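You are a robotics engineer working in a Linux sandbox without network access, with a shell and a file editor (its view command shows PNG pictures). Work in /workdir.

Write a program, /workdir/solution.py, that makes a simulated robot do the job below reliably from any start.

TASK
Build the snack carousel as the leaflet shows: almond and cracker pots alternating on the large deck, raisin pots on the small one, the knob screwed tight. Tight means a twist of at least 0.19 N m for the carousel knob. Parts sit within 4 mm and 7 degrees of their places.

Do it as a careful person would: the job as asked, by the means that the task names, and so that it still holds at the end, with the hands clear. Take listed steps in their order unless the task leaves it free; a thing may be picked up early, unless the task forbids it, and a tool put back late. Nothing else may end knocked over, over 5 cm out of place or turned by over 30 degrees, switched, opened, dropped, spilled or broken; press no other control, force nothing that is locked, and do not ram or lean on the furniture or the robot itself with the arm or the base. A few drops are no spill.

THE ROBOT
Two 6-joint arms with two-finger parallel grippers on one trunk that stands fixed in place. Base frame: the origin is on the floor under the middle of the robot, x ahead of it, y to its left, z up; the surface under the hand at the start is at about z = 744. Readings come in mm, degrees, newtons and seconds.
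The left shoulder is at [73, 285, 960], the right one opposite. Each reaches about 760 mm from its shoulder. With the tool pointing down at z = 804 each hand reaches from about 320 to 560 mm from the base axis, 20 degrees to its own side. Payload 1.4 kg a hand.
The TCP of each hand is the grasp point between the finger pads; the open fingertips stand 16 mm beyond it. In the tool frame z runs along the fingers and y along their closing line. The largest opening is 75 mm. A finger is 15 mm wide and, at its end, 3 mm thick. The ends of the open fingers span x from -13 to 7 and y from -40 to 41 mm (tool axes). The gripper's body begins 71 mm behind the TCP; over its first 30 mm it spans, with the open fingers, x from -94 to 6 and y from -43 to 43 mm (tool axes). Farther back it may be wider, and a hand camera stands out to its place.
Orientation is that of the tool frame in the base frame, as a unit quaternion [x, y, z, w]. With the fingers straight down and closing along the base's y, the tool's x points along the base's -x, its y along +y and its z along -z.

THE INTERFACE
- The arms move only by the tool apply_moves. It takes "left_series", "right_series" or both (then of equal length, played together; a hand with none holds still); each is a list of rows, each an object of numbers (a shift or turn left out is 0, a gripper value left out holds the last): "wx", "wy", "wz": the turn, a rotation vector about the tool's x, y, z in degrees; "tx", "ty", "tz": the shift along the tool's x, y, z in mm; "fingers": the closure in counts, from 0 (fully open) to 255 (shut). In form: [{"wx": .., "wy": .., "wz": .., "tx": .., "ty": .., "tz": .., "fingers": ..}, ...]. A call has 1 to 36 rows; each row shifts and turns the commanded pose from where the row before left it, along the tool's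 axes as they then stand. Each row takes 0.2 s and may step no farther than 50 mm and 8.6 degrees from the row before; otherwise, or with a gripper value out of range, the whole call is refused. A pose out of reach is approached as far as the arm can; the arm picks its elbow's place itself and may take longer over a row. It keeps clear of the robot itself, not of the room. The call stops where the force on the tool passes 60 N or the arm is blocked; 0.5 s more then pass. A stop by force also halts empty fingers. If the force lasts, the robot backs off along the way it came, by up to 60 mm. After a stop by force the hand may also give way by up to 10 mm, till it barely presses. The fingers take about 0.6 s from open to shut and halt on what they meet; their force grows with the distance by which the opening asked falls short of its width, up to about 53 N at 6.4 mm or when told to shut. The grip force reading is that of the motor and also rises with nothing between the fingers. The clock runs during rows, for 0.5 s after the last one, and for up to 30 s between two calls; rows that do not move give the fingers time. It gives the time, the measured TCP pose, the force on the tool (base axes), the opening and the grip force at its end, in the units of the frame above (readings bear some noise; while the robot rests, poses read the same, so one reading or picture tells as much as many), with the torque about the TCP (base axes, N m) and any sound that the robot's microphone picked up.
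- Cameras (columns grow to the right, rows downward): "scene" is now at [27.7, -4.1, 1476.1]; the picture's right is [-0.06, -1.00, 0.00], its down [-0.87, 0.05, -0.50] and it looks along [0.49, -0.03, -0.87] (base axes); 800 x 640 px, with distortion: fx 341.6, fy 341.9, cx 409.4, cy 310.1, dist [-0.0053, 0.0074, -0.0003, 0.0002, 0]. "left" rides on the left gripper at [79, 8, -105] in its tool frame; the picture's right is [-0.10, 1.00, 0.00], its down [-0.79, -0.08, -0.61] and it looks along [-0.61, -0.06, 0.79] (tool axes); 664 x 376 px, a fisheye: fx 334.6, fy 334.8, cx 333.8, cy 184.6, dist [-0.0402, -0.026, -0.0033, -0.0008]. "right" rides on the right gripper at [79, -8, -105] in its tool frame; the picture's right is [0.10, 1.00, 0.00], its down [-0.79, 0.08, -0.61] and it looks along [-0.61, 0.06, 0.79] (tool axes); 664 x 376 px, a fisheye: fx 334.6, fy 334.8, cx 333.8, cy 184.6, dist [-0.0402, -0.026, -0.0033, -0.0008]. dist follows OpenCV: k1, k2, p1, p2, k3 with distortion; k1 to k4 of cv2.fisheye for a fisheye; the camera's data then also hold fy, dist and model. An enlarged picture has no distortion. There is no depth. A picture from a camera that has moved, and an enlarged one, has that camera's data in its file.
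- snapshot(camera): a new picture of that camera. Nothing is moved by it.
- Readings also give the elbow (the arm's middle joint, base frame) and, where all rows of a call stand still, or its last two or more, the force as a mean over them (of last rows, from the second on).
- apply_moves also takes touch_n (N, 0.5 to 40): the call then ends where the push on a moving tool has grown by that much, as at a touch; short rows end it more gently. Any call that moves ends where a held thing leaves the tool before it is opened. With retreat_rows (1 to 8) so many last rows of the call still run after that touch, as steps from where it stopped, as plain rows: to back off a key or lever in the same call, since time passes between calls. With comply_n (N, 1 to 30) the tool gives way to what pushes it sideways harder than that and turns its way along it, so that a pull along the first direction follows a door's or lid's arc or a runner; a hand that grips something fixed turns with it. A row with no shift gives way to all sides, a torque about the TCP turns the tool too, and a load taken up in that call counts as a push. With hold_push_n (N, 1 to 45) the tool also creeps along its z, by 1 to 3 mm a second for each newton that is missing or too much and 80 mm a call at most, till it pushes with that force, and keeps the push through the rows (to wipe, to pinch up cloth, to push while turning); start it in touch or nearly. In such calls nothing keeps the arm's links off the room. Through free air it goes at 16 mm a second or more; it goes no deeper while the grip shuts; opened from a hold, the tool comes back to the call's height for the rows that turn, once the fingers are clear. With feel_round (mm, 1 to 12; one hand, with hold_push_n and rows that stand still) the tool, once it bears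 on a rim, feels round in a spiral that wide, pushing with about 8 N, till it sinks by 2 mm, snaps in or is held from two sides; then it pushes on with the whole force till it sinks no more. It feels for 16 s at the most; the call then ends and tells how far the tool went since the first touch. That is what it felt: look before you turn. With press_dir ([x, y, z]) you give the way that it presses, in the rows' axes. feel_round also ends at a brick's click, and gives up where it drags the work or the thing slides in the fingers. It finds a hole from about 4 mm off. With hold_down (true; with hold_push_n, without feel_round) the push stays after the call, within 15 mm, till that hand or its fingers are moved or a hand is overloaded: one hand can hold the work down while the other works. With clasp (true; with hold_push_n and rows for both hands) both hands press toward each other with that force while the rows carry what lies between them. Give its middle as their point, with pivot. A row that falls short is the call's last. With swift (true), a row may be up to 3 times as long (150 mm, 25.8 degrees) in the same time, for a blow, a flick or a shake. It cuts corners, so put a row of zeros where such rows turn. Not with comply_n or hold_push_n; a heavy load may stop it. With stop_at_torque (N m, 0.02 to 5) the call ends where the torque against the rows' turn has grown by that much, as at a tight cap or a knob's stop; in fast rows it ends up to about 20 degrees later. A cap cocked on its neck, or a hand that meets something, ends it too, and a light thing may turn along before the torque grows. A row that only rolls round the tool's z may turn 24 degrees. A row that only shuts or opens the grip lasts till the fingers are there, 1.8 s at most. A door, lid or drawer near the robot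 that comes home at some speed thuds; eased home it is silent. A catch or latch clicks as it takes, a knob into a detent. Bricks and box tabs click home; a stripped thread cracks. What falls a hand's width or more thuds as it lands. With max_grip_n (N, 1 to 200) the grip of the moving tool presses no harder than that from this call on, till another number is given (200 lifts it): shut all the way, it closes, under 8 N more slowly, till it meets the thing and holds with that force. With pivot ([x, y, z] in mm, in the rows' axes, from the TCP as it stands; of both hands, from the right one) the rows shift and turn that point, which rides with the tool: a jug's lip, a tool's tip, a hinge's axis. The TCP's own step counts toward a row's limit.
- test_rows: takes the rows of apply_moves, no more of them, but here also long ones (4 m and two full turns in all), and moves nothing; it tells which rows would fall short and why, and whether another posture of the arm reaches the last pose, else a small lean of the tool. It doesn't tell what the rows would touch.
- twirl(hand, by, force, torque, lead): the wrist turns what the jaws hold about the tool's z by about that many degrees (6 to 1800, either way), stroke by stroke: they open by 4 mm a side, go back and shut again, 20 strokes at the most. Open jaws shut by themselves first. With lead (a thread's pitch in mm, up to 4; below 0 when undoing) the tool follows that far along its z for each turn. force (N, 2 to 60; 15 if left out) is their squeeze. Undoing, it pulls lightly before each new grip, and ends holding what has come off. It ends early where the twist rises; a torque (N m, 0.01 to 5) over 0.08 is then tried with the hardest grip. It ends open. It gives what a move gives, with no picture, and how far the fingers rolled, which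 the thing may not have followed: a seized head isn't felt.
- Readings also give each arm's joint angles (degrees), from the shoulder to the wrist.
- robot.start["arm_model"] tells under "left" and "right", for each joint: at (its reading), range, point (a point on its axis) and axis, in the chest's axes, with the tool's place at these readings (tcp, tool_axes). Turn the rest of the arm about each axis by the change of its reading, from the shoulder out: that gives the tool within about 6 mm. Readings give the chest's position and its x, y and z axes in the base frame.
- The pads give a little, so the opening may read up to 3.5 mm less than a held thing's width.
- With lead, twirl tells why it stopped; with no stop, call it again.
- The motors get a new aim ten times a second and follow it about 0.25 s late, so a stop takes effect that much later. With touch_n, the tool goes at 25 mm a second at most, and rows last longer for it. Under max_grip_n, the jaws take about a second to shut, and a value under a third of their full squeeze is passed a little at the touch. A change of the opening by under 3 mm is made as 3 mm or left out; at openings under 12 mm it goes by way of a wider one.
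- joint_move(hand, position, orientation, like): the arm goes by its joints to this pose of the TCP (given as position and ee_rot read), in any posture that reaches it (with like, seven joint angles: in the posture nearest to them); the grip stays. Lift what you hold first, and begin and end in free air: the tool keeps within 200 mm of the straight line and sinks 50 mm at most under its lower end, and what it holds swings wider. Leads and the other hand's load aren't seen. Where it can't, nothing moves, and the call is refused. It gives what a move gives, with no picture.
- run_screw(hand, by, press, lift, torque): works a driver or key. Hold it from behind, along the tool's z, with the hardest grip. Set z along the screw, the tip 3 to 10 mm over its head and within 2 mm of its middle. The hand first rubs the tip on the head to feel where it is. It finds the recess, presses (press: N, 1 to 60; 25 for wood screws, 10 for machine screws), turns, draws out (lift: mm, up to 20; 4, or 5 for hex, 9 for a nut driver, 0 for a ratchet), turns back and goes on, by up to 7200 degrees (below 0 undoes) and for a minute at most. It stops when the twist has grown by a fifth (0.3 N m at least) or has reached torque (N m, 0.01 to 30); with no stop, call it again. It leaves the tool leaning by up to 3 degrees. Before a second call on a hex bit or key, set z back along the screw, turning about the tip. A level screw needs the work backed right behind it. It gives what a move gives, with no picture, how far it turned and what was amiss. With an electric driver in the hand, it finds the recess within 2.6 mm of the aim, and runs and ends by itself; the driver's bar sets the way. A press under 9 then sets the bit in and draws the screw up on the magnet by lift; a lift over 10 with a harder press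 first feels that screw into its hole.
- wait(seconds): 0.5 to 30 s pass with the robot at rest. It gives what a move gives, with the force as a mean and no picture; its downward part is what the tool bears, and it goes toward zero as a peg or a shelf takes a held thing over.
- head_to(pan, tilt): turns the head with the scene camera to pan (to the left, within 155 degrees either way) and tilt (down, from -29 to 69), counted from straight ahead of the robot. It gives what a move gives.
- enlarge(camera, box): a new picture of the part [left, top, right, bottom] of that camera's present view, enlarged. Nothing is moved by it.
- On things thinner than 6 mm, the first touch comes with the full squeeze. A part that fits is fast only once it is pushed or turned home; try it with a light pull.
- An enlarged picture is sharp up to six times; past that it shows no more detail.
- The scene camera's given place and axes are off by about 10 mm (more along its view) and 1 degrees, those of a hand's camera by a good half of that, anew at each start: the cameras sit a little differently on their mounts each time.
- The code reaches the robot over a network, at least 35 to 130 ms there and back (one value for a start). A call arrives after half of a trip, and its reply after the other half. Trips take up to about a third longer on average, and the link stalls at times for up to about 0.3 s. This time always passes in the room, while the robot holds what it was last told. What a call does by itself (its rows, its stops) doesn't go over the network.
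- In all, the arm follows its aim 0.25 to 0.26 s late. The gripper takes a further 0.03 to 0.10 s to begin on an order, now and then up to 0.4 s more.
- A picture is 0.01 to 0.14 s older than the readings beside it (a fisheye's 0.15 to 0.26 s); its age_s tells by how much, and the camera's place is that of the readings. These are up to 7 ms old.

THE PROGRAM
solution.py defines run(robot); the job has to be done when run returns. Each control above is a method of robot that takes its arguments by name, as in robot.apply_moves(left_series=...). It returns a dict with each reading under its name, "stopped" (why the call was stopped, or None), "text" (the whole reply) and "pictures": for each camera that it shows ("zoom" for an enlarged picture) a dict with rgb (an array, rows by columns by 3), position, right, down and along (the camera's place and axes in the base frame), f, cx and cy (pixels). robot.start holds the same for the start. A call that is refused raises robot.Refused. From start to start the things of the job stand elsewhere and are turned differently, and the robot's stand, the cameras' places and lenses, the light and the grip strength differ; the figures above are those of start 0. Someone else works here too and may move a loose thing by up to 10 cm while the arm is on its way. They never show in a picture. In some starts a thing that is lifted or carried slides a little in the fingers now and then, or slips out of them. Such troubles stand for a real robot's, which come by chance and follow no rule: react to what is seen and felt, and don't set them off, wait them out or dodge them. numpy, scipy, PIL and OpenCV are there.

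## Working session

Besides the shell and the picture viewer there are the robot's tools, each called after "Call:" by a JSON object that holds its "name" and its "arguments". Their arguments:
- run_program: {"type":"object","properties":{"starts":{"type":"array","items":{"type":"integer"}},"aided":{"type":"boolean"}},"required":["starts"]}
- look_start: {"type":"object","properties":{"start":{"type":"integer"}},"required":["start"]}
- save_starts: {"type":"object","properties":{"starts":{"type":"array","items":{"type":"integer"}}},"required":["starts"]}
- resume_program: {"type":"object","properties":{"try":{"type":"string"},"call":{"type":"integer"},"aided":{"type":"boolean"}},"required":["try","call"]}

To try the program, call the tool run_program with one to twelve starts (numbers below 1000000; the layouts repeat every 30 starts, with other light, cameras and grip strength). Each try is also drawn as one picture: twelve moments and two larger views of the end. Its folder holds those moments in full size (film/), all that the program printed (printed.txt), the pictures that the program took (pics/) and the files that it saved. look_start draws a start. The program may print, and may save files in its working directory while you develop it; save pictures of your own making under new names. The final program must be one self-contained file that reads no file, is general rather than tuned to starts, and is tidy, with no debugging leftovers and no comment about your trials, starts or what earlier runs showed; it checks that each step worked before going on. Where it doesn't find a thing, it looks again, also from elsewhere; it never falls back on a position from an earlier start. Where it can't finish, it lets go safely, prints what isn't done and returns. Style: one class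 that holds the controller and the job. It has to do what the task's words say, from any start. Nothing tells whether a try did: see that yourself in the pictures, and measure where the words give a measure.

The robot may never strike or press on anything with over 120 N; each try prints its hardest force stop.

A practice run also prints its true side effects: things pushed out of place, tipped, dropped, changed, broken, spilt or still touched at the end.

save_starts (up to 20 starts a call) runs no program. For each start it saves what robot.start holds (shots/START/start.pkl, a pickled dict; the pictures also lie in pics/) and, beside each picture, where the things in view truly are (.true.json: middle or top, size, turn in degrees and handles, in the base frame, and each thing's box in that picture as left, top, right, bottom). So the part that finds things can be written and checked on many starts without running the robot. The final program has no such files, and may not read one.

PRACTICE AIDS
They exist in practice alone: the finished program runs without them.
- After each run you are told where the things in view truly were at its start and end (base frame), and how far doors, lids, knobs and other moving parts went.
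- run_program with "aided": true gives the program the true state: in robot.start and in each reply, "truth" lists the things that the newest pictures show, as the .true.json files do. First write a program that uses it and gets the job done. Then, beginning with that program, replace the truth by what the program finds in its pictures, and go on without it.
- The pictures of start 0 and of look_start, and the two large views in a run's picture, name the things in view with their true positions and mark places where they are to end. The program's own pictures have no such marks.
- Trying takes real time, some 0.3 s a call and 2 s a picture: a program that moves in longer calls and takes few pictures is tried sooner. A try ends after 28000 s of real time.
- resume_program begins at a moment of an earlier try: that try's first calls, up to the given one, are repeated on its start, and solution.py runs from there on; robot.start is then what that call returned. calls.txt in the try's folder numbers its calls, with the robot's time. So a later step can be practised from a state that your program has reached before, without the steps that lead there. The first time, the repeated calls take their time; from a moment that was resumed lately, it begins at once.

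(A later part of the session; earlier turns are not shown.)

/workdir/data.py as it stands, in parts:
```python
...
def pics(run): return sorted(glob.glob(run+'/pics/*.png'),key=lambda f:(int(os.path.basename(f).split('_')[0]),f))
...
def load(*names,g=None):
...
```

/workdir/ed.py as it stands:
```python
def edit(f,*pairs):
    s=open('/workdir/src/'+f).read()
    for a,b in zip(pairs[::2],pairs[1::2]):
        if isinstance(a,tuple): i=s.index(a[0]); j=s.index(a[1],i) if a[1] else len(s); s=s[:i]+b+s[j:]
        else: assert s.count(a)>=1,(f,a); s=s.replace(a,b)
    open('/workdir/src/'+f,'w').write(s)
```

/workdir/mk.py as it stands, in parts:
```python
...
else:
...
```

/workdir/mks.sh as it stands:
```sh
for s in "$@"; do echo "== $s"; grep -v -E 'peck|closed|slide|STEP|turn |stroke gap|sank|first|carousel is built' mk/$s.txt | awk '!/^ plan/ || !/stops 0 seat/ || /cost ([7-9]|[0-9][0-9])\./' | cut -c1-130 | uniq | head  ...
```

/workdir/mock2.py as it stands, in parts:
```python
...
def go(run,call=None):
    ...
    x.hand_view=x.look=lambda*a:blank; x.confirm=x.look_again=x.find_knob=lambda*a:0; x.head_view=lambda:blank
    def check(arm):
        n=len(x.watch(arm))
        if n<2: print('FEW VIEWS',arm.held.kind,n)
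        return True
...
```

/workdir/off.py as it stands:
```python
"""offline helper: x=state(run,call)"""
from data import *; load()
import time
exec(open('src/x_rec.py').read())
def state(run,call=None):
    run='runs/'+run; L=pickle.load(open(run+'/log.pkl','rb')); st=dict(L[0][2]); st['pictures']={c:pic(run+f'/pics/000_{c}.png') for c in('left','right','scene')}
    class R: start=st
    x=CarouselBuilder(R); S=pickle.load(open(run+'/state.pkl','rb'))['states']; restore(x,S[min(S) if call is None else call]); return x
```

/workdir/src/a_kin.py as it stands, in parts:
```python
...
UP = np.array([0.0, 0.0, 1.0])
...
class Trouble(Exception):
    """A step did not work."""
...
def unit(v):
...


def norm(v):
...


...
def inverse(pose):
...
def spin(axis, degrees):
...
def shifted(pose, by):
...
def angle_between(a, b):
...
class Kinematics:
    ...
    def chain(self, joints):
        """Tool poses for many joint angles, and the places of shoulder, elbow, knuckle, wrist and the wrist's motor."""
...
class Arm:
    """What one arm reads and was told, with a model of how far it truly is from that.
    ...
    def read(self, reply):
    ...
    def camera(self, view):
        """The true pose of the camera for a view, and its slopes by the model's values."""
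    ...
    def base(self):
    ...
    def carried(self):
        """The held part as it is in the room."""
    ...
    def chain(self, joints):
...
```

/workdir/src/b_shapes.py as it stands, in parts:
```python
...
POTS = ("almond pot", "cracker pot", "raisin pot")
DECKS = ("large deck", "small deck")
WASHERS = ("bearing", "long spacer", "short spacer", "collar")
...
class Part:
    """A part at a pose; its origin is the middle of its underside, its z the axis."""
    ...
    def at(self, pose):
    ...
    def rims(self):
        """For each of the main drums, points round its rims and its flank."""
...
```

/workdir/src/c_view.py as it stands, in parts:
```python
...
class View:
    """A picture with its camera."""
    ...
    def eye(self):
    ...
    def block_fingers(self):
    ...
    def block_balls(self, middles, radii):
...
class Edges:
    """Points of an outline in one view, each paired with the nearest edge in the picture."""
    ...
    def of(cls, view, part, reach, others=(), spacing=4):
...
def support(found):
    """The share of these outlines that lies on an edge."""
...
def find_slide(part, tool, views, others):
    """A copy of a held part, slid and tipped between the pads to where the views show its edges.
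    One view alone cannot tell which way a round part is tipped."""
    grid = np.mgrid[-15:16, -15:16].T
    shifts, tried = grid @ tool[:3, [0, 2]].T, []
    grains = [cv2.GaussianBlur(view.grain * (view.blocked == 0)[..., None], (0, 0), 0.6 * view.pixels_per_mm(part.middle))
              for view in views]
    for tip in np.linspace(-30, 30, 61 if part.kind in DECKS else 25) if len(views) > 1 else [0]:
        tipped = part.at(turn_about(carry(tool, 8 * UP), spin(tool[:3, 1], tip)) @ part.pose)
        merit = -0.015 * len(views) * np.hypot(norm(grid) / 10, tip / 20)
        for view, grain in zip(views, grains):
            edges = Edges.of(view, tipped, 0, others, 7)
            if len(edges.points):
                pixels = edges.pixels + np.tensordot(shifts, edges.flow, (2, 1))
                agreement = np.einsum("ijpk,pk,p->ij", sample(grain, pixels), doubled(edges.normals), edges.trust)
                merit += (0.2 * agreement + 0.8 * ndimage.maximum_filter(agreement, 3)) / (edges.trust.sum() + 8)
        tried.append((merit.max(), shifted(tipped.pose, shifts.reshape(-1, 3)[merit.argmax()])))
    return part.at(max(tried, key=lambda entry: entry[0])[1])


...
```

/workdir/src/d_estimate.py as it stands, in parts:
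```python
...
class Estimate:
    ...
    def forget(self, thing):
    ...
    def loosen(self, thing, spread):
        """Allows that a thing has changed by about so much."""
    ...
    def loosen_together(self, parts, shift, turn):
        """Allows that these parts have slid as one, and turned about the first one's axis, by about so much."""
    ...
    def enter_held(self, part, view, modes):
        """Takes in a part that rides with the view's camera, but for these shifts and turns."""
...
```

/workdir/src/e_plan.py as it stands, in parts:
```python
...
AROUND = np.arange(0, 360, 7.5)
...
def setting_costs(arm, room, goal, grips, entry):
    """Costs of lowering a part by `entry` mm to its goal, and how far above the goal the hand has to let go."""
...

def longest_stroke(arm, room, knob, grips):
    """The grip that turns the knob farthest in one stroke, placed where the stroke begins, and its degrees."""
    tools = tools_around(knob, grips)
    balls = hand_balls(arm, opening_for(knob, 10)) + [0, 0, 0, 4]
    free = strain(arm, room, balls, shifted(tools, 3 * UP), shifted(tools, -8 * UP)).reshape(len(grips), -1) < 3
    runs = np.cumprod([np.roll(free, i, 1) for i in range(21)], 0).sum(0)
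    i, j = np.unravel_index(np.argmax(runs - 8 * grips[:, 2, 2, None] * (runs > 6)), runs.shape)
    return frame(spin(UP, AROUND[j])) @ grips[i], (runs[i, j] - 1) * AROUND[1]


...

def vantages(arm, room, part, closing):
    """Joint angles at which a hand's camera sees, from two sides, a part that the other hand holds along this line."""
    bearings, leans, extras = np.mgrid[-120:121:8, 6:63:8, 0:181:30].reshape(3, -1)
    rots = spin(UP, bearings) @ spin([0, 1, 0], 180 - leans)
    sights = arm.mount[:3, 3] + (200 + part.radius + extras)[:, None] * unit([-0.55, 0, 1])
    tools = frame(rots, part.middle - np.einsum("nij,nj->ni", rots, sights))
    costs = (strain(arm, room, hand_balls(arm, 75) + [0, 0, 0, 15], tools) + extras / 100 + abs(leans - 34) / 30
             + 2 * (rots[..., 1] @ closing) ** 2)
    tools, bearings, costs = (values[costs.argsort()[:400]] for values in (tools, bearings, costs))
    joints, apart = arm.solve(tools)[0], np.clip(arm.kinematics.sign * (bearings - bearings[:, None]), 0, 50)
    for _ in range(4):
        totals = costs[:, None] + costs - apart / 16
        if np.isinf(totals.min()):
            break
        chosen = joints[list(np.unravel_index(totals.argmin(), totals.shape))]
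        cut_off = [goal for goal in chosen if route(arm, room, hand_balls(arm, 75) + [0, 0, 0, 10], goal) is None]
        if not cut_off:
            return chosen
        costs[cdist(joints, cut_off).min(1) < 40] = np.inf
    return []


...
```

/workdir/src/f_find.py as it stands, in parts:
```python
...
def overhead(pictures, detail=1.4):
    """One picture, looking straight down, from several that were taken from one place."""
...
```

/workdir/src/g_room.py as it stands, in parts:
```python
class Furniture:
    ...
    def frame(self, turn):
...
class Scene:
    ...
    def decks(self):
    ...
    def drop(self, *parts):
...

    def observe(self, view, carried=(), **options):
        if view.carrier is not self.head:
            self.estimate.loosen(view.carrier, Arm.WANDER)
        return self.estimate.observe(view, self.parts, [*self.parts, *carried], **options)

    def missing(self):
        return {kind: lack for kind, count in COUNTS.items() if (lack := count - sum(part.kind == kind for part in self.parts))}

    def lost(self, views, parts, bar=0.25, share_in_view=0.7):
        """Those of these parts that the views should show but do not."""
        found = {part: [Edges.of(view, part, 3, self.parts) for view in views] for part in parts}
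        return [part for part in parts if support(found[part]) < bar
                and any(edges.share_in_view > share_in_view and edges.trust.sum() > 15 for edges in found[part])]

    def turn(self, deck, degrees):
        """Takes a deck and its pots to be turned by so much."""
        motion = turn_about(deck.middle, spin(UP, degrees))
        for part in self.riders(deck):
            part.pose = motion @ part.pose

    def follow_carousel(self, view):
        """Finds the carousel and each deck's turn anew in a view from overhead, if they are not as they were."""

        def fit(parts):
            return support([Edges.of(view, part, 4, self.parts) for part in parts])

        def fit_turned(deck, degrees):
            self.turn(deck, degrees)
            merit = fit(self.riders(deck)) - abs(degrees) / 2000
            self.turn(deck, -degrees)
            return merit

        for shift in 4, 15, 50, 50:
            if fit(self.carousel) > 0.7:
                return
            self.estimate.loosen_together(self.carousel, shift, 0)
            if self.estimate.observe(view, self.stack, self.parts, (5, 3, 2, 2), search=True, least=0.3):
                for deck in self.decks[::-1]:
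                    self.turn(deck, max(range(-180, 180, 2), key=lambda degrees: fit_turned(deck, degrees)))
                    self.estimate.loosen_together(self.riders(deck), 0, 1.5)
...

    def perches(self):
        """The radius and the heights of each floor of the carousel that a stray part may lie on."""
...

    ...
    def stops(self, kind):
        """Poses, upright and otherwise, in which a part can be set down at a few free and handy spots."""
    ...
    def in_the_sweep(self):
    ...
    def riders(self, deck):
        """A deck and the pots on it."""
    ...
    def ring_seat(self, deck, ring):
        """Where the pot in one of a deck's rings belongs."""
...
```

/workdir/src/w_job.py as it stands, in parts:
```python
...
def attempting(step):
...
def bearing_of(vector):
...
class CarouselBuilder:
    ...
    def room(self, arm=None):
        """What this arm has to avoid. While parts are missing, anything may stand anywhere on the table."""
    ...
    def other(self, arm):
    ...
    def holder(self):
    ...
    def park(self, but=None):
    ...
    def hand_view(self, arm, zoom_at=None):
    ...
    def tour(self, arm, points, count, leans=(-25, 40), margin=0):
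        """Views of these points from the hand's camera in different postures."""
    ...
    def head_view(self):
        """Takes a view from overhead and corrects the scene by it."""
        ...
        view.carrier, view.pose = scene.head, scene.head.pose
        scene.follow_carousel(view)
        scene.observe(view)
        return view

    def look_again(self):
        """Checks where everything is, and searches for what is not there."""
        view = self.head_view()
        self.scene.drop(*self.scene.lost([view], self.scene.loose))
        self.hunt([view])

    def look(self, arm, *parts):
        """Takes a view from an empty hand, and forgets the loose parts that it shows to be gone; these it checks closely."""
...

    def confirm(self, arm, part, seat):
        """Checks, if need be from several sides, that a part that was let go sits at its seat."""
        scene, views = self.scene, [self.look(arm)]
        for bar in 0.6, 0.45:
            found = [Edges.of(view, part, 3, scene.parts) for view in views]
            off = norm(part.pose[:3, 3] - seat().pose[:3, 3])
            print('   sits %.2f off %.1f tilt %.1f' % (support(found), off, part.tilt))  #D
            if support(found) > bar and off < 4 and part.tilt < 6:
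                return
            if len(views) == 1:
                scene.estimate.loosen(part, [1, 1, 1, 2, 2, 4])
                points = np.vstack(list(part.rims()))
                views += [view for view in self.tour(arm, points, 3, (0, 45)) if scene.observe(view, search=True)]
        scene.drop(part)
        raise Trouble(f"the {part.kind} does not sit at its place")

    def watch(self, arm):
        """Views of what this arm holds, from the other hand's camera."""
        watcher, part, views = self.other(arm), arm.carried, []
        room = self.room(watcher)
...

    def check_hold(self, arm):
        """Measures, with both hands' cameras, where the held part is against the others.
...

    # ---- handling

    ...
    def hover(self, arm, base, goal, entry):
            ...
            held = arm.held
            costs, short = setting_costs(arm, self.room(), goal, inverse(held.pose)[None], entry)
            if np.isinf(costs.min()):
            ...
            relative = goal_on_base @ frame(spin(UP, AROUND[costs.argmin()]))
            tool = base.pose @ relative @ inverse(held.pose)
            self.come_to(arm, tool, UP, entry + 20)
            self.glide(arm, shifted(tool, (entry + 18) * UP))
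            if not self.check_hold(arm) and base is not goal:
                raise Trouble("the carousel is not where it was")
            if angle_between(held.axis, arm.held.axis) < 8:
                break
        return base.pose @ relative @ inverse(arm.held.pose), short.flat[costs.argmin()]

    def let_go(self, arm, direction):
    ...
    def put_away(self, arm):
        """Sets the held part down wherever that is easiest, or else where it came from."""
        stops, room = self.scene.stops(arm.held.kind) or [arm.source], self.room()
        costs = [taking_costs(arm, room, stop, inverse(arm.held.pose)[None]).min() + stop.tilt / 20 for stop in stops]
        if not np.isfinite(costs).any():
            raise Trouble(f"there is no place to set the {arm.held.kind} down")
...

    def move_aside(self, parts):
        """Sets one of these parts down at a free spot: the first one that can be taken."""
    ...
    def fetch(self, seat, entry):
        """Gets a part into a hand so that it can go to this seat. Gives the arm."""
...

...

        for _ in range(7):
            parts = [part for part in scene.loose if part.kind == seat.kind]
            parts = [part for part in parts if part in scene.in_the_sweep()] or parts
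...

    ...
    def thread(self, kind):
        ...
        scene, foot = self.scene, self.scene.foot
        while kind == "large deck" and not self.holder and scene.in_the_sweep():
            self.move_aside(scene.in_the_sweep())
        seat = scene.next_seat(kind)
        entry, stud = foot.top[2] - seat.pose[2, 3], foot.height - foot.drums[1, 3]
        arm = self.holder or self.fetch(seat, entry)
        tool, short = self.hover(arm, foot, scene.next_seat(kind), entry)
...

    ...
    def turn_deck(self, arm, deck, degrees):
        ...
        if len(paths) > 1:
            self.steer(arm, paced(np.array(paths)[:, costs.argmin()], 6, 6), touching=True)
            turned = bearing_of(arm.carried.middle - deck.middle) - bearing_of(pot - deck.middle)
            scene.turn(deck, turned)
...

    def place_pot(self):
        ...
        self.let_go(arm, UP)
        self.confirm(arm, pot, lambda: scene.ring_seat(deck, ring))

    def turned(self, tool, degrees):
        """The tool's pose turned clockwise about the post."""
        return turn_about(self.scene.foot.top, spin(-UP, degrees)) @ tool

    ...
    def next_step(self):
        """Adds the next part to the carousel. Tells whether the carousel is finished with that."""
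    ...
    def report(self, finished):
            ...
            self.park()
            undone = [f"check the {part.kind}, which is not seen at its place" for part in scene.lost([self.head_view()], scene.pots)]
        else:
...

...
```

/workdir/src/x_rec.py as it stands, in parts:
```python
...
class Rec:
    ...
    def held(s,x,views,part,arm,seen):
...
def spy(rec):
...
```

```bash
cd /workdir && export OMP_NUM_THREADS=1 OPENBLAS_NUM_THREADS=1 && cp -r src src_bak27 && cat > e1.py <<'E'
from ed import edit
edit('e_plan.py','''def longest_stroke(''','''def placing(arm, room, goal, entry):
    """The cost of lowering the held part to a goal, its best turn about its axis, and how far short it is let go.
    A grip that has come out a little deep is put up with."""
    for lift in 0, 2, 4:
        (costs,), (short,) = setting_costs(arm, room, goal.at(shifted(goal.pose, lift * UP)), inverse(arm.held.pose)[None], entry)
        if np.isfinite(costs.min()):
            break
    return costs.min() + 3 * lift, AROUND[costs.argmin()], short[costs.argmin()]


def longest_stroke(''',
'''def vantages(''','''def share_hidden(points, eyes, middles, radii):
    """For each eye, the share of the points that these balls hide."""
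    sights, reaches = points - eyes[:, None], middles - eyes[:, None]
    along = unit(sights) @ reaches.transpose(0, 2, 1)
    return ((norm(reaches)[:, None] ** 2 - along ** 2 < radii ** 2) & (along < norm(sights)[..., None])).any(2).mean(1)


def vantages(''',
'''    tools, bearings, costs = (values[costs.argsort()[:400]] for values in (tools, bearings, costs))
''','''    tools, bearings, costs = (values[costs.argsort()[:500]] for values in (tools, bearings, costs))
    costs += HID * share_hidden(np.vstack(list(part.rims()))[::3], (tools @ arm.mount)[:, :3, 3], *room.balls) ** 2
''')
edit('g_room.py',
('    def observe(self, view, carried','    def missing'),'''    def observe(self, view, carried=(), **options):
        """Corrects the filter by a view, and tells whether it fitted. If it fits well only with the arm farther off
        than was thought, that is believed."""
        estimate = self.estimate
        for wander, least in (1, 0.45), (8, 0.62):
            covariance = estimate.covariance.copy()
            if view.carrier is not self.head:
                estimate.loosen(view.carrier, wander * Arm.WANDER)
            if estimate.observe(view, self.parts, [*self.parts, *carried], least=least, **options):
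                return True
            estimate.covariance = covariance
        return False

    def fit(self, views, parts, carried=()):
        """The share of these parts' outlines that lies on edges in the views."""
        return support([Edges.of(view, part, 3, [*self.parts, *carried]) for view in views for part in parts])

''',
('    def follow_carousel','    def perches'),'''    def find_turn(self, views, deck, carried=()):
        """Finds anew how a deck is turned, if it and its pots do not fit the views. Tells whether it had turned."""

        def merit(degrees):
            self.turn(deck, degrees)
            fit = self.fit(views, self.riders(deck), carried)
            self.turn(deck, -degrees)
            return fit - abs(degrees) / 2000 - 0.03 * (degrees != 0)

        if degrees := 0 if merit(0) > 0.7 else max(range(-180, 180, 2), key=merit):
            print('   turned by', degrees, merit(0), merit(degrees))  #D
            self.turn(deck, degrees)
            self.estimate.loosen_together(self.riders(deck), 0, 1.5)
        return degrees != 0

    def follow_carousel(self, view):
        """Finds the carousel anew in a view from overhead, if it is not as it was."""
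        for shift in 4, 15, 50, 50:
            if shift > 4 and self.fit([view], self.carousel) > 0.62:
                return
            self.estimate.loosen_together(self.carousel, shift, 0)
            if self.estimate.observe(view, self.stack, self.parts, (5, 3, 2, 2), search=True, least=0.3):
                for deck in self.decks[::-1]:
                    self.find_turn([view], deck)
                self.estimate.loosen_together(self.carousel, 1.5, 0)
                self.estimate.observe(view, self.carousel, self.parts)

''')
edit('w_job.py',
('    def confirm(','    def watch('),'''    def confirm(self, arm, part, seat):
        """Checks, if need be from several sides, that a part that was let go sits at its seat."""
        scene, views = self.scene, [self.look(arm)]
        for bar in 0.65, 0.45 if part.kind == "bearing" else 0.6:
            if part.kind in POTS and scene.find_turn(views, scene.stack[-1]):
                scene.observe(views[0], search=True)
            off = norm(part.pose[:3, 3] - seat().pose[:3, 3])
            print('   sits %.2f off %.1f tilt %.1f' % (scene.fit(views, [part]), off, part.tilt))  #D
            if scene.fit(views, [part]) > bar and off < 4 and part.tilt < 6:
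                return
            if len(views) == 1:
                scene.estimate.loosen(part, [1, 1, 1, 2, 2, 4])
                points = np.vstack(list(part.rims()))
                views += [view for view in self.tour(arm, points, 3, (0, 45)) if scene.observe(view, search=True)]
        scene.drop(part)
        raise Trouble(f"the {part.kind} does not sit at its place")

''',
('    def check_hold(','    # ---- handling'),'''    def check_hold(self, arm, base):
        """Measures, with both hands' cameras, where the held part is against the others; it is to go onto this base."""
        scene, estimate = self.scene, self.scene.estimate
        own = self.hand_view(arm, arm.carried.middle if arm.held.kind in (*WASHERS, "knob") else None)
        views = [*self.watch(arm), own]
        for _ in range(2):
            for view in views:
                scene.observe(view, [arm.carried], search=True)
            for view in views:
                view.pose, view.slopes = view.carrier.camera(view)
            if not (base in scene.decks and scene.find_turn(views, base, [arm.carried])):
                break
        if base in scene.stack and scene.fit(views, scene.carousel, [arm.carried]) < 0.35:
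            raise Trouble("the carousel is not where it was")
        part = find_slide(arm.carried, arm.tool, views, scene.parts)
        modes = np.diag([1.5, 0.4, 1.5, 0.8, 3, 0.8]) @ np.kron(np.eye(2), arm.tool[:3, :3].T)
        estimate.enter_held(part, own, np.vstack([modes, np.r_[0, 0, 0, 4 * part.axis]]))
        seen = [estimate.observe(view, [part], scene.parts, (5, 3, 2, 2), search=True) for view in views]
        self.robot.held(self, views, part, arm, seen)  #D
        estimate.forget(part)
        if any(seen):
            arm.held = part.at(inverse(arm.tool) @ part.pose)

''',
('''            costs, short = setting_costs(arm, self.room(), goal''','''            tool = base.pose @ relative'''),'''            cost, turn, short = placing(arm, self.room(), goal.at(base.pose @ goal_on_base), entry)
            if np.isinf(cost):
                raise Trouble(f"the {goal.kind} cannot be set there as it is held")
            relative = goal_on_base @ frame(spin(UP, turn))
''',
'''            if not self.check_hold(arm) and base is not goal:
                raise Trouble("the carousel is not where it was")
            if angle_between(held.axis, arm.held.axis) < 8:
                break
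        return base.pose @ relative @ inverse(arm.held.pose), short.flat[costs.argmin()]
''','''            self.check_hold(arm, base)
            expected, tool = tool, base.pose @ relative @ inverse(arm.held.pose)
            if angle_between(held.axis, arm.held.axis) < 8 and norm((tool - expected)[:3, 3]) < 15:
                break
        return tool, short
''',
('''        stops, room = self.scene.stops(arm.held.kind) or''','''        if not np.isfinite(costs).any()'''),'''        stops, room = [*self.scene.stops(arm.held.kind), arm.source], self.room()
        costs = [placing(arm, room, stop, 0)[0] + stop.tilt / 20 + 20 * (stop is arm.source) for stop in stops]
''',
'''        for _ in range(7):
            parts = [part for part in scene.loose if part.kind == seat.kind]''','''        if self.holder and self.holder.held.kind == seat.kind:
            return self.holder
        if self.holder:
            self.put_away(self.holder)
        while seat.kind == "large deck" and scene.in_the_sweep():
            self.move_aside(scene.in_the_sweep())
        for _ in range(7):
            parts = [part for part in scene.loose if part.kind == seat.kind]''',
'''        while kind == "large deck" and not self.holder and scene.in_the_sweep():
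            self.move_aside(scene.in_the_sweep())
''','',
'self.holder or self.fetch(','self.fetch(',
'''6, 6), touching=True)
            turned''','''6, 6), touching=True, press=1)
            turned''',
'''        self.scene.drop(*self.scene.lost([view], self.scene.loose))
''','''        scene.drop(*scene.lost([view], scene.loose))
''','''        view = self.head_view()
        scene.drop''','''        scene, view = self.scene, self.head_view()
        scene.drop''')
edit('c_view.py','''    grid = np.mgrid[-15:16, -15:16].T
''','''    views = [view for view in views if Edges.of(view, part, 0, others, 7).share_in_view > 0.25]
    grid = np.mgrid[-15:16, -15:16].T
''','merit = -0.015 * len(views) *','merit = -0.015 * max(len(views), 1) *')
E
python3 e1.py && cat > t.py <<'E'
from off import *
def test(run,call):
  global HID
  L=pickle.load(open('runs/'+run+'/log.pkl','rb')); S=pickle.load(open('runs/'+run+'/state.pkl','rb'))
  x=state(run,max(c for c in S['states'] if c<call)); side=L[call][1]['camera']; arm=getattr(x,side)
  for a in x.arms: a.read(L[call-1][2])
  P=[Part(*p) for p in S['views'][call][1]]; k=len(x.scene.carousel); x.scene.loose=P[k:-1]; part=P[-1]; arm.held=part.at(inverse(arm.tool)@part.pose); w=x.other(arm); room=x.room(w); M,R=room.balls; out=[]
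  for HID in 0,4,8:
    o=[]
    for j in vantages(w,room,part,arm.tool[:3,1]):
        v=View(x.robot.start['pictures'][w.side],w); v.pose=w.chain(j[None])[0][0]@w.lens; v.block_fingers(); n=norm(M-v.eye)<norm(part.middle-v.eye); v.block_balls(M[n],R[n]+2)
        o+=[bearing_of(part.middle-v.eye),norm(part.middle-v.eye),100*Edges.of(v,part,0,P).share_in_view]
    out.append(np.array(o).round().astype(int))
  print(run,call,part.kind,*out)
import re
for run in '027_start124','027_start143':
  for l in open('runs/'+run+'/printed.txt'):
    if l.startswith('   hold'):
        v=re.findall(r'(\d+)[+-]\d\.\d\d/(\d\.\d)',l)
        if min(float(c) for _,c in v[:-1])<.45: test(run,int(v[-1][0]))
E
python3 t.py | grep -v route
```

```text
Traceback (most recent call last):
  File "/workdir/t.py", line 20, in <module>
    if min(float(c) for _,c in v[:-1])<.45: test(run,int(v[-1][0]))
                                            ~~~~^^^^^^^^^^^^^^^^^^^
  File "/workdir/t.py", line 10, in test
    for j in vantages(w,room,part,arm.tool[:3,1]):
             ~~~~~~~~^^^^^^^^^^^^^^^^^^^^^^^^^^^^
  File "src/e_plan.py", line 233, in vantages
    costs += HID * share_hidden(np.vstack(list(part.rims()))[::3], (tools @ arm.mount)[:, :3, 3], *room.balls) ** 2
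             ^^^
NameError: name 'HID' is not defined
```

```bash
cd /workdir && export OMP_NUM_THREADS=1 OPENBLAS_NUM_THREADS=1 && sed -i "s/^    o=\[\]/    o=[]; vantages.__globals__['HID']=HID/" t.py && python3 t.py | grep -v route
```

```text
027_start124 381 long spacer [-32 303  37 -80 273  70] [-40 333  34 -88 243  68] [-40 333  34 -88 243  68]
027_start124 514 raisin pot [-48 402   7 -88 372  23] [-72 402   9 -88 372  23] [-72 402   9 -88 372  23]
027_start124 544 raisin pot [-56 402  13 -88 372  22] [-56 402  13 -88 372  22] [-80 402  13 -88 372  22]
027_start143 167 long spacer [-40 393  31 -88 363  42] [-40 393  31 -88 363  42] [ -56  333   66 -104  393   41]
027_start143 367 cracker pot [ 64 375  25 112 255  50] [ 80 285  35 112 255  50] [ 80 285  35 112 255  50]
027_start143 517 raisin pot [-32 401  36 -80 311  51] [-24 401  46 -80 311  51] [-16 341  72 -80 311  51]
027_start143 558 raisin pot [-48 401  10 -72 371  23] [-56 371  23 -72 341  32] [-64 371  24 -72 341  32]
027_start143 572 raisin pot [-48 342  49 -64 402  13] [-48 342  49 -64 372  53] [-48 342  49 -64 372  53]
027_start143 727 knob [-56 340  28 -88 250  51] [-64 280  33 -88 250  64] [-64 280  33 -88 250  64]
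```

```bash
cd /workdir && export OMP_NUM_THREADS=1 OPENBLAS_NUM_THREADS=1 && python3 - <<'E'
from ed import edit
edit('e_plan.py','HID *','6 *')
edit('w_job.py','''        scene.follow_carousel(view)
        scene.observe(view)
''','''        scene.follow_carousel(view)
        for pot in scene.pots:
            scene.estimate.loosen(pot, [1, 1, 0, 0, 0, 0])
        scene.observe(view)
''','''        scene.drop(*scene.lost([view], scene.loose))
''','''        scene.drop(*scene.lost([view], scene.loose))
        if scene.stack[-1].kind in DECKS:
            scene.drop(*scene.lost([view], scene.riders(scene.stack[-1])[1:], 0.42))
''','''        self.confirm(arm, pot, lambda: scene.ring_seat(deck, ring))
''','''        self.confirm(arm, pot, lambda: scene.ring_seat(deck, ring))
        if not others:
            self.park()
            self.look_again()
''','scene.lost([self.head_view()], scene.pots)','scene.lost([self.head_view()], scene.pots, 0.42)')
E
cat > fin.py <<'E'
import sys; from off import *
for run in sys.argv[1:]:
    run=run[5:]; S=pickle.load(open('runs/'+run+'/state.pkl','rb'))['states']; e=state(run,max(S)).scene; end=e.foot.top
    if e.next_kind: continue
    v=overhead([pic(f) for f in pics('runs/'+run)[-3:]])
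    x=state(run,sorted(S)[-2]); sc=x.scene; by=(end-sc.foot.top)*[1,1,0]; x.overhead_view=lambda:v
    for p in sc.carousel: p.pose=shifted(p.pose,by)
    t=time.time(); x.head_view()
    print(run,'%.2f %.0fs'%(sc.fit([v],sc.carousel),time.time()-t),np.array([sc.fit([v],[p]) for p in sc.pots]),len(sc.lost([v],sc.pots,.42)),[round(float(min(norm(p.middle-sc.ring_seat(sc.decks[1],r).middle) for r in range(3))),1) for p in sc.pots[6:]])
E
python3 fin.py runs/024_* > a.txt & python3 fin.py runs/027_* | grep -v turned; wait; grep -v turned a.txt
```

```text
027_start122 0.82 7s [0.7 0.8 0.  0.8 0.7 0.8 0.9 0.9 0.9] 0 [2.1, 0.6, 1.1]
027_start123 0.87 6s [0.3 0.3 0.8 0.8 0.8 0.7 0.8 0.9 0.9] 0 [0.8, 1.7, 0.2]
027_start124 0.88 6s [0.8 0.7 0.7 0.  0.8 0.7 0.9 0.9 0.9] 0 [1.1, 0.8, 1.6]
027_start127 0.88 6s [0.3 0.2 0.8 0.8 0.7 0.8 0.9 0.8 0.9] 0 [1.2, 0.9, 0.7]
027_start139 0.88 6s [0.8 0.7 0.  0.8 0.7 0.8 0.9 0.9 0.9] 0 [1.2, 1.4, 1.1]
027_start140 0.84 6s [0.8 0.8 0.  0.4 0.8 0.8 0.9 0.9 0.8] 0 [1.2, 0.8, 0.8]
027_start143 0.81 6s [0.8 0.8 0.7 0.  0.8 0.6 0.9 0.4 0.9] 1 [1.6, 5.7, 0.7]
024_start35 0.88 6s [0.8 0.7 0.4 0.  0.8 0.7 0.9 0.9 0.9] 0 [2.4, 1.1, 1.1]
024_start40 0.83 6s [0.  0.8 0.7 0.8 0.7 0.  0.7 0.9 0.9] 0 [0.9, 2.2, 1.1]
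024_start82 0.85 6s [0.3 0.  0.5 0.8 0.9 0.7 0.6 0.9 0.9] 0 [1.7, 1.0, 1.8]
024_start96 0.89 6s [0.4 0.  0.8 0.8 0.8 0.7 0.9 0.9 0.9] 0 [0.7, 1.2, 1.0]
```

```bash
cd /workdir && export OMP_NUM_THREADS=1 OPENBLAS_NUM_THREADS=1 && sed -i 's/\[1:\], 0.42))/[1:], 0.5))/; s/scene.pots, 0.42)/scene.pots, 0.5)/' src/w_job.py && cat > rep.py <<'E'
"""rep.py RUN statecall [steps]: rerun steps against the logged replies (open loop)"""
import sys; from off import *
run,call=sys.argv[1],int(sys.argv[2]); L=pickle.load(open('runs/'+run+'/log.pkl','rb')); F=pics('runs/'+run)
ns=[i for i,(n,k,r) in enumerate(L) if i and r['pictures']]; F=dict(zip(ns[::-1],F[::-1]))
x=state(run,call)
class R:
    start=x.robot.start; Refused=KeyError; n=call
    def __getattr__(s,name):
        def f(**k):
            if name in('apply_moves','joint_move'):
                while L[s.n+1][0]=='joint_move': s.n+=1
                if name=='apply_moves' and L[s.n+1][0]==name: s.n+=1
                return {**L[s.n][2],'pictures':{}}
            s.n=next(i for i in range(s.n+1,len(L)) if L[i][0]==name); r=dict(L[s.n][2]); rec.log[:]=[0]*s.n
            if r['pictures']: r['pictures']={c:pic(F[s.n]) for c in r['pictures']}
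            return r
        return f
rec=x.robot=Rec(R()); rec.states[0]=0; spy(rec)
def watch(arm):
    w,part,views=x.other(arm),arm.carried,[]; M,Rr=x.room(w).balls
    for _ in range(2):
        views.append(v:=x.hand_view(w,part.middle)); n=norm(M-v.eye)<norm(part.middle-v.eye); v.block_balls(M[n],Rr[n]+2)
    x.park(but=arm); return views
x.watch=watch
for _ in range(int(sys.argv[3]) if sys.argv[3:] else 1):
    with attempting('x'): x.next_step()
E
python3 rep.py 027_start143 505; python3 rep.py 027_start122 $(grep "STEP pot" runs/027_start122/printed.txt | sed -n 7p | awk '{print $5}') 2
```

```text
 plan right raisin pot [ 466. -317.  772.] tilt 0 lean 15 hold 0 cost 3.5 take 2.7 stops 0 seat
   see 508 + raisin pot 0.83/1.00 [-4.   2.1 -0.5] low 0.30 collar
  closed 38.7/39.7 [-2.   0.9 -0.6]
   see 520 + small deck 0.90/0.75 [-0.1 -1.2 -0. ] 
   see 523 + small deck 0.86/0.95 [ 0.3  0.8 -0. ] 
   see 517 + foot 0.65/0.20 [-4.7 -2.7 -3.7] 
   hold 520+0.53/0.1 523+0.62/0.6 517+0.85/0.7 [-0.8 -0.2  1.5] [-0.4  0.3 -0. ]
   peck [-0.6 -0.6] [ 39.  -44.2   0.5]
   peck [-0.6 -0.6] [ 39.  -45.6  30.2]
   peck [-2.1 -2.1] [ 39.  -45.6  30.2]
   peck [-2.3  0.5] [ 39.  -45.6  30.2]
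   peck [ 0.6 -2.3] [ 39.  -45.6  30.2]
Trouble (x): the pot did not go into its ring
 plan right raisin pot [ 480. -376.  770.] tilt 0 lean -15 hold 0 cost 3.2 take 2.5 stops 0 seat
   see 428 + raisin pot 0.86/1.00 [ 0.5 -0.2  0.4] 
  closed 37.6/38.5 [-1.5 -0.3 -2.1]
   see 439 + cracker pot 0.77/0.68 [ 0.8 -1.   0.3] 
   see 442 + small deck 0.90/0.97 [ 0.3  0.4 -0.2] 
   see 436 + foot 0.44/0.08 [ 0.3 -0.2  0. ] 
   hold 439+0.81/0.5 442+0.83/0.5 436+0.81/0.6 [ 0.4 -0.3 -1.1] [ 0.4  1.6 -0.1]
   peck [-0.7 -0.4] [ 0.4  0.  -7.1]
   turn -69 of -89 share 0.0 [-0.2  0.   0.6]
   see 453 + raisin pot 0.86/0.94 [-0.2  1.8 -1.7] 
   sits 0.86 off 1.5 tilt 2.3
 plan right raisin pot [ 453. -467.  771.] tilt 0 lean 5 hold 0 cost 3.1 take 2.5 stops 0 seat
   see 456 + raisin pot 0.88/1.00 [0.6 0.1 0.2] 
  closed 37.6/38.5 [ 0.1  0.8 -0.8]
   see 467 + raisin pot 0.77/0.93 [-0.4  0.2 -0.6] low 0.60 small deck
   see 470 + raisin pot 0.86/0.93 [ 0.9 -0.4  0. ] 
   see 464 + foot 0.52/0.18 [ 0.7  0.  -0.3] 
   hold 467+0.79/0.6 470+0.85/0.7 464+0.87/0.6 [ 0.5 -0.1 -0.3] [ 0.2 -0.3  0.1]
   peck [-0.7 -0.4] [ 0.5 -0.7 -6.3]
   turn -91 of -131 share 0.0 [-2.2 -4.4  0.9]
   see 481 + raisin pot 0.86/0.94 [-0.7 -0.8 -0.7] 
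   sits 0.86 off 1.4 tilt 1.4
```

```bash
cd /workdir && export OMP_NUM_THREADS=1 OPENBLAS_NUM_THREADS=1 && sed -i 's/for wander, least in (1, 0.45), (8, 0.62):/for wander, least in (1, 0.64), (8, 0.64), (1, 0.45):/' src/g_room.py && sed -i 's/def check(arm):/def check(arm,base):/' mock2.py && python3 mk.py final && python3 -c "import solution" && wc solution.py && grep -n "print(" solution.py && python3 mk.py && (python3 mock2.py 027_start121 119 > mk/121.txt & python3 findtest.py 'runs/027_start12[123]' > a.txt 2>&1; wait); ./mks.sh 121; grep -v "^  find\|on post" a.txt | cut -c1-200 | tail -20
```

```text
  2418  15056 125862 solution.py
1748:        print(f"Trouble ({step}): {trouble}")
2394:        print("Not done: " + ", ".join(undone) if undone else "The carousel is built and its knob is tight.")
== 121
   route gap 22 slack -8.6 [24.  24.6]
   route gap 22 slack -8.1 [20.3 22.9]
   route gap 22 slack -3.9 [18.3 22. ]
   route gap 22 slack -0.2 [27.  20.1]
   route gap 22 slack -5.4 [19.4 21.6]
   route gap 22 slack -3.2 [27.  24.7]
   route gap 22 slack -11.5 [25.3 27. ]
   strokes left 135.0 45.00000000000001
MOCK 027_start121 351 calls 730 s, cpu 133
```

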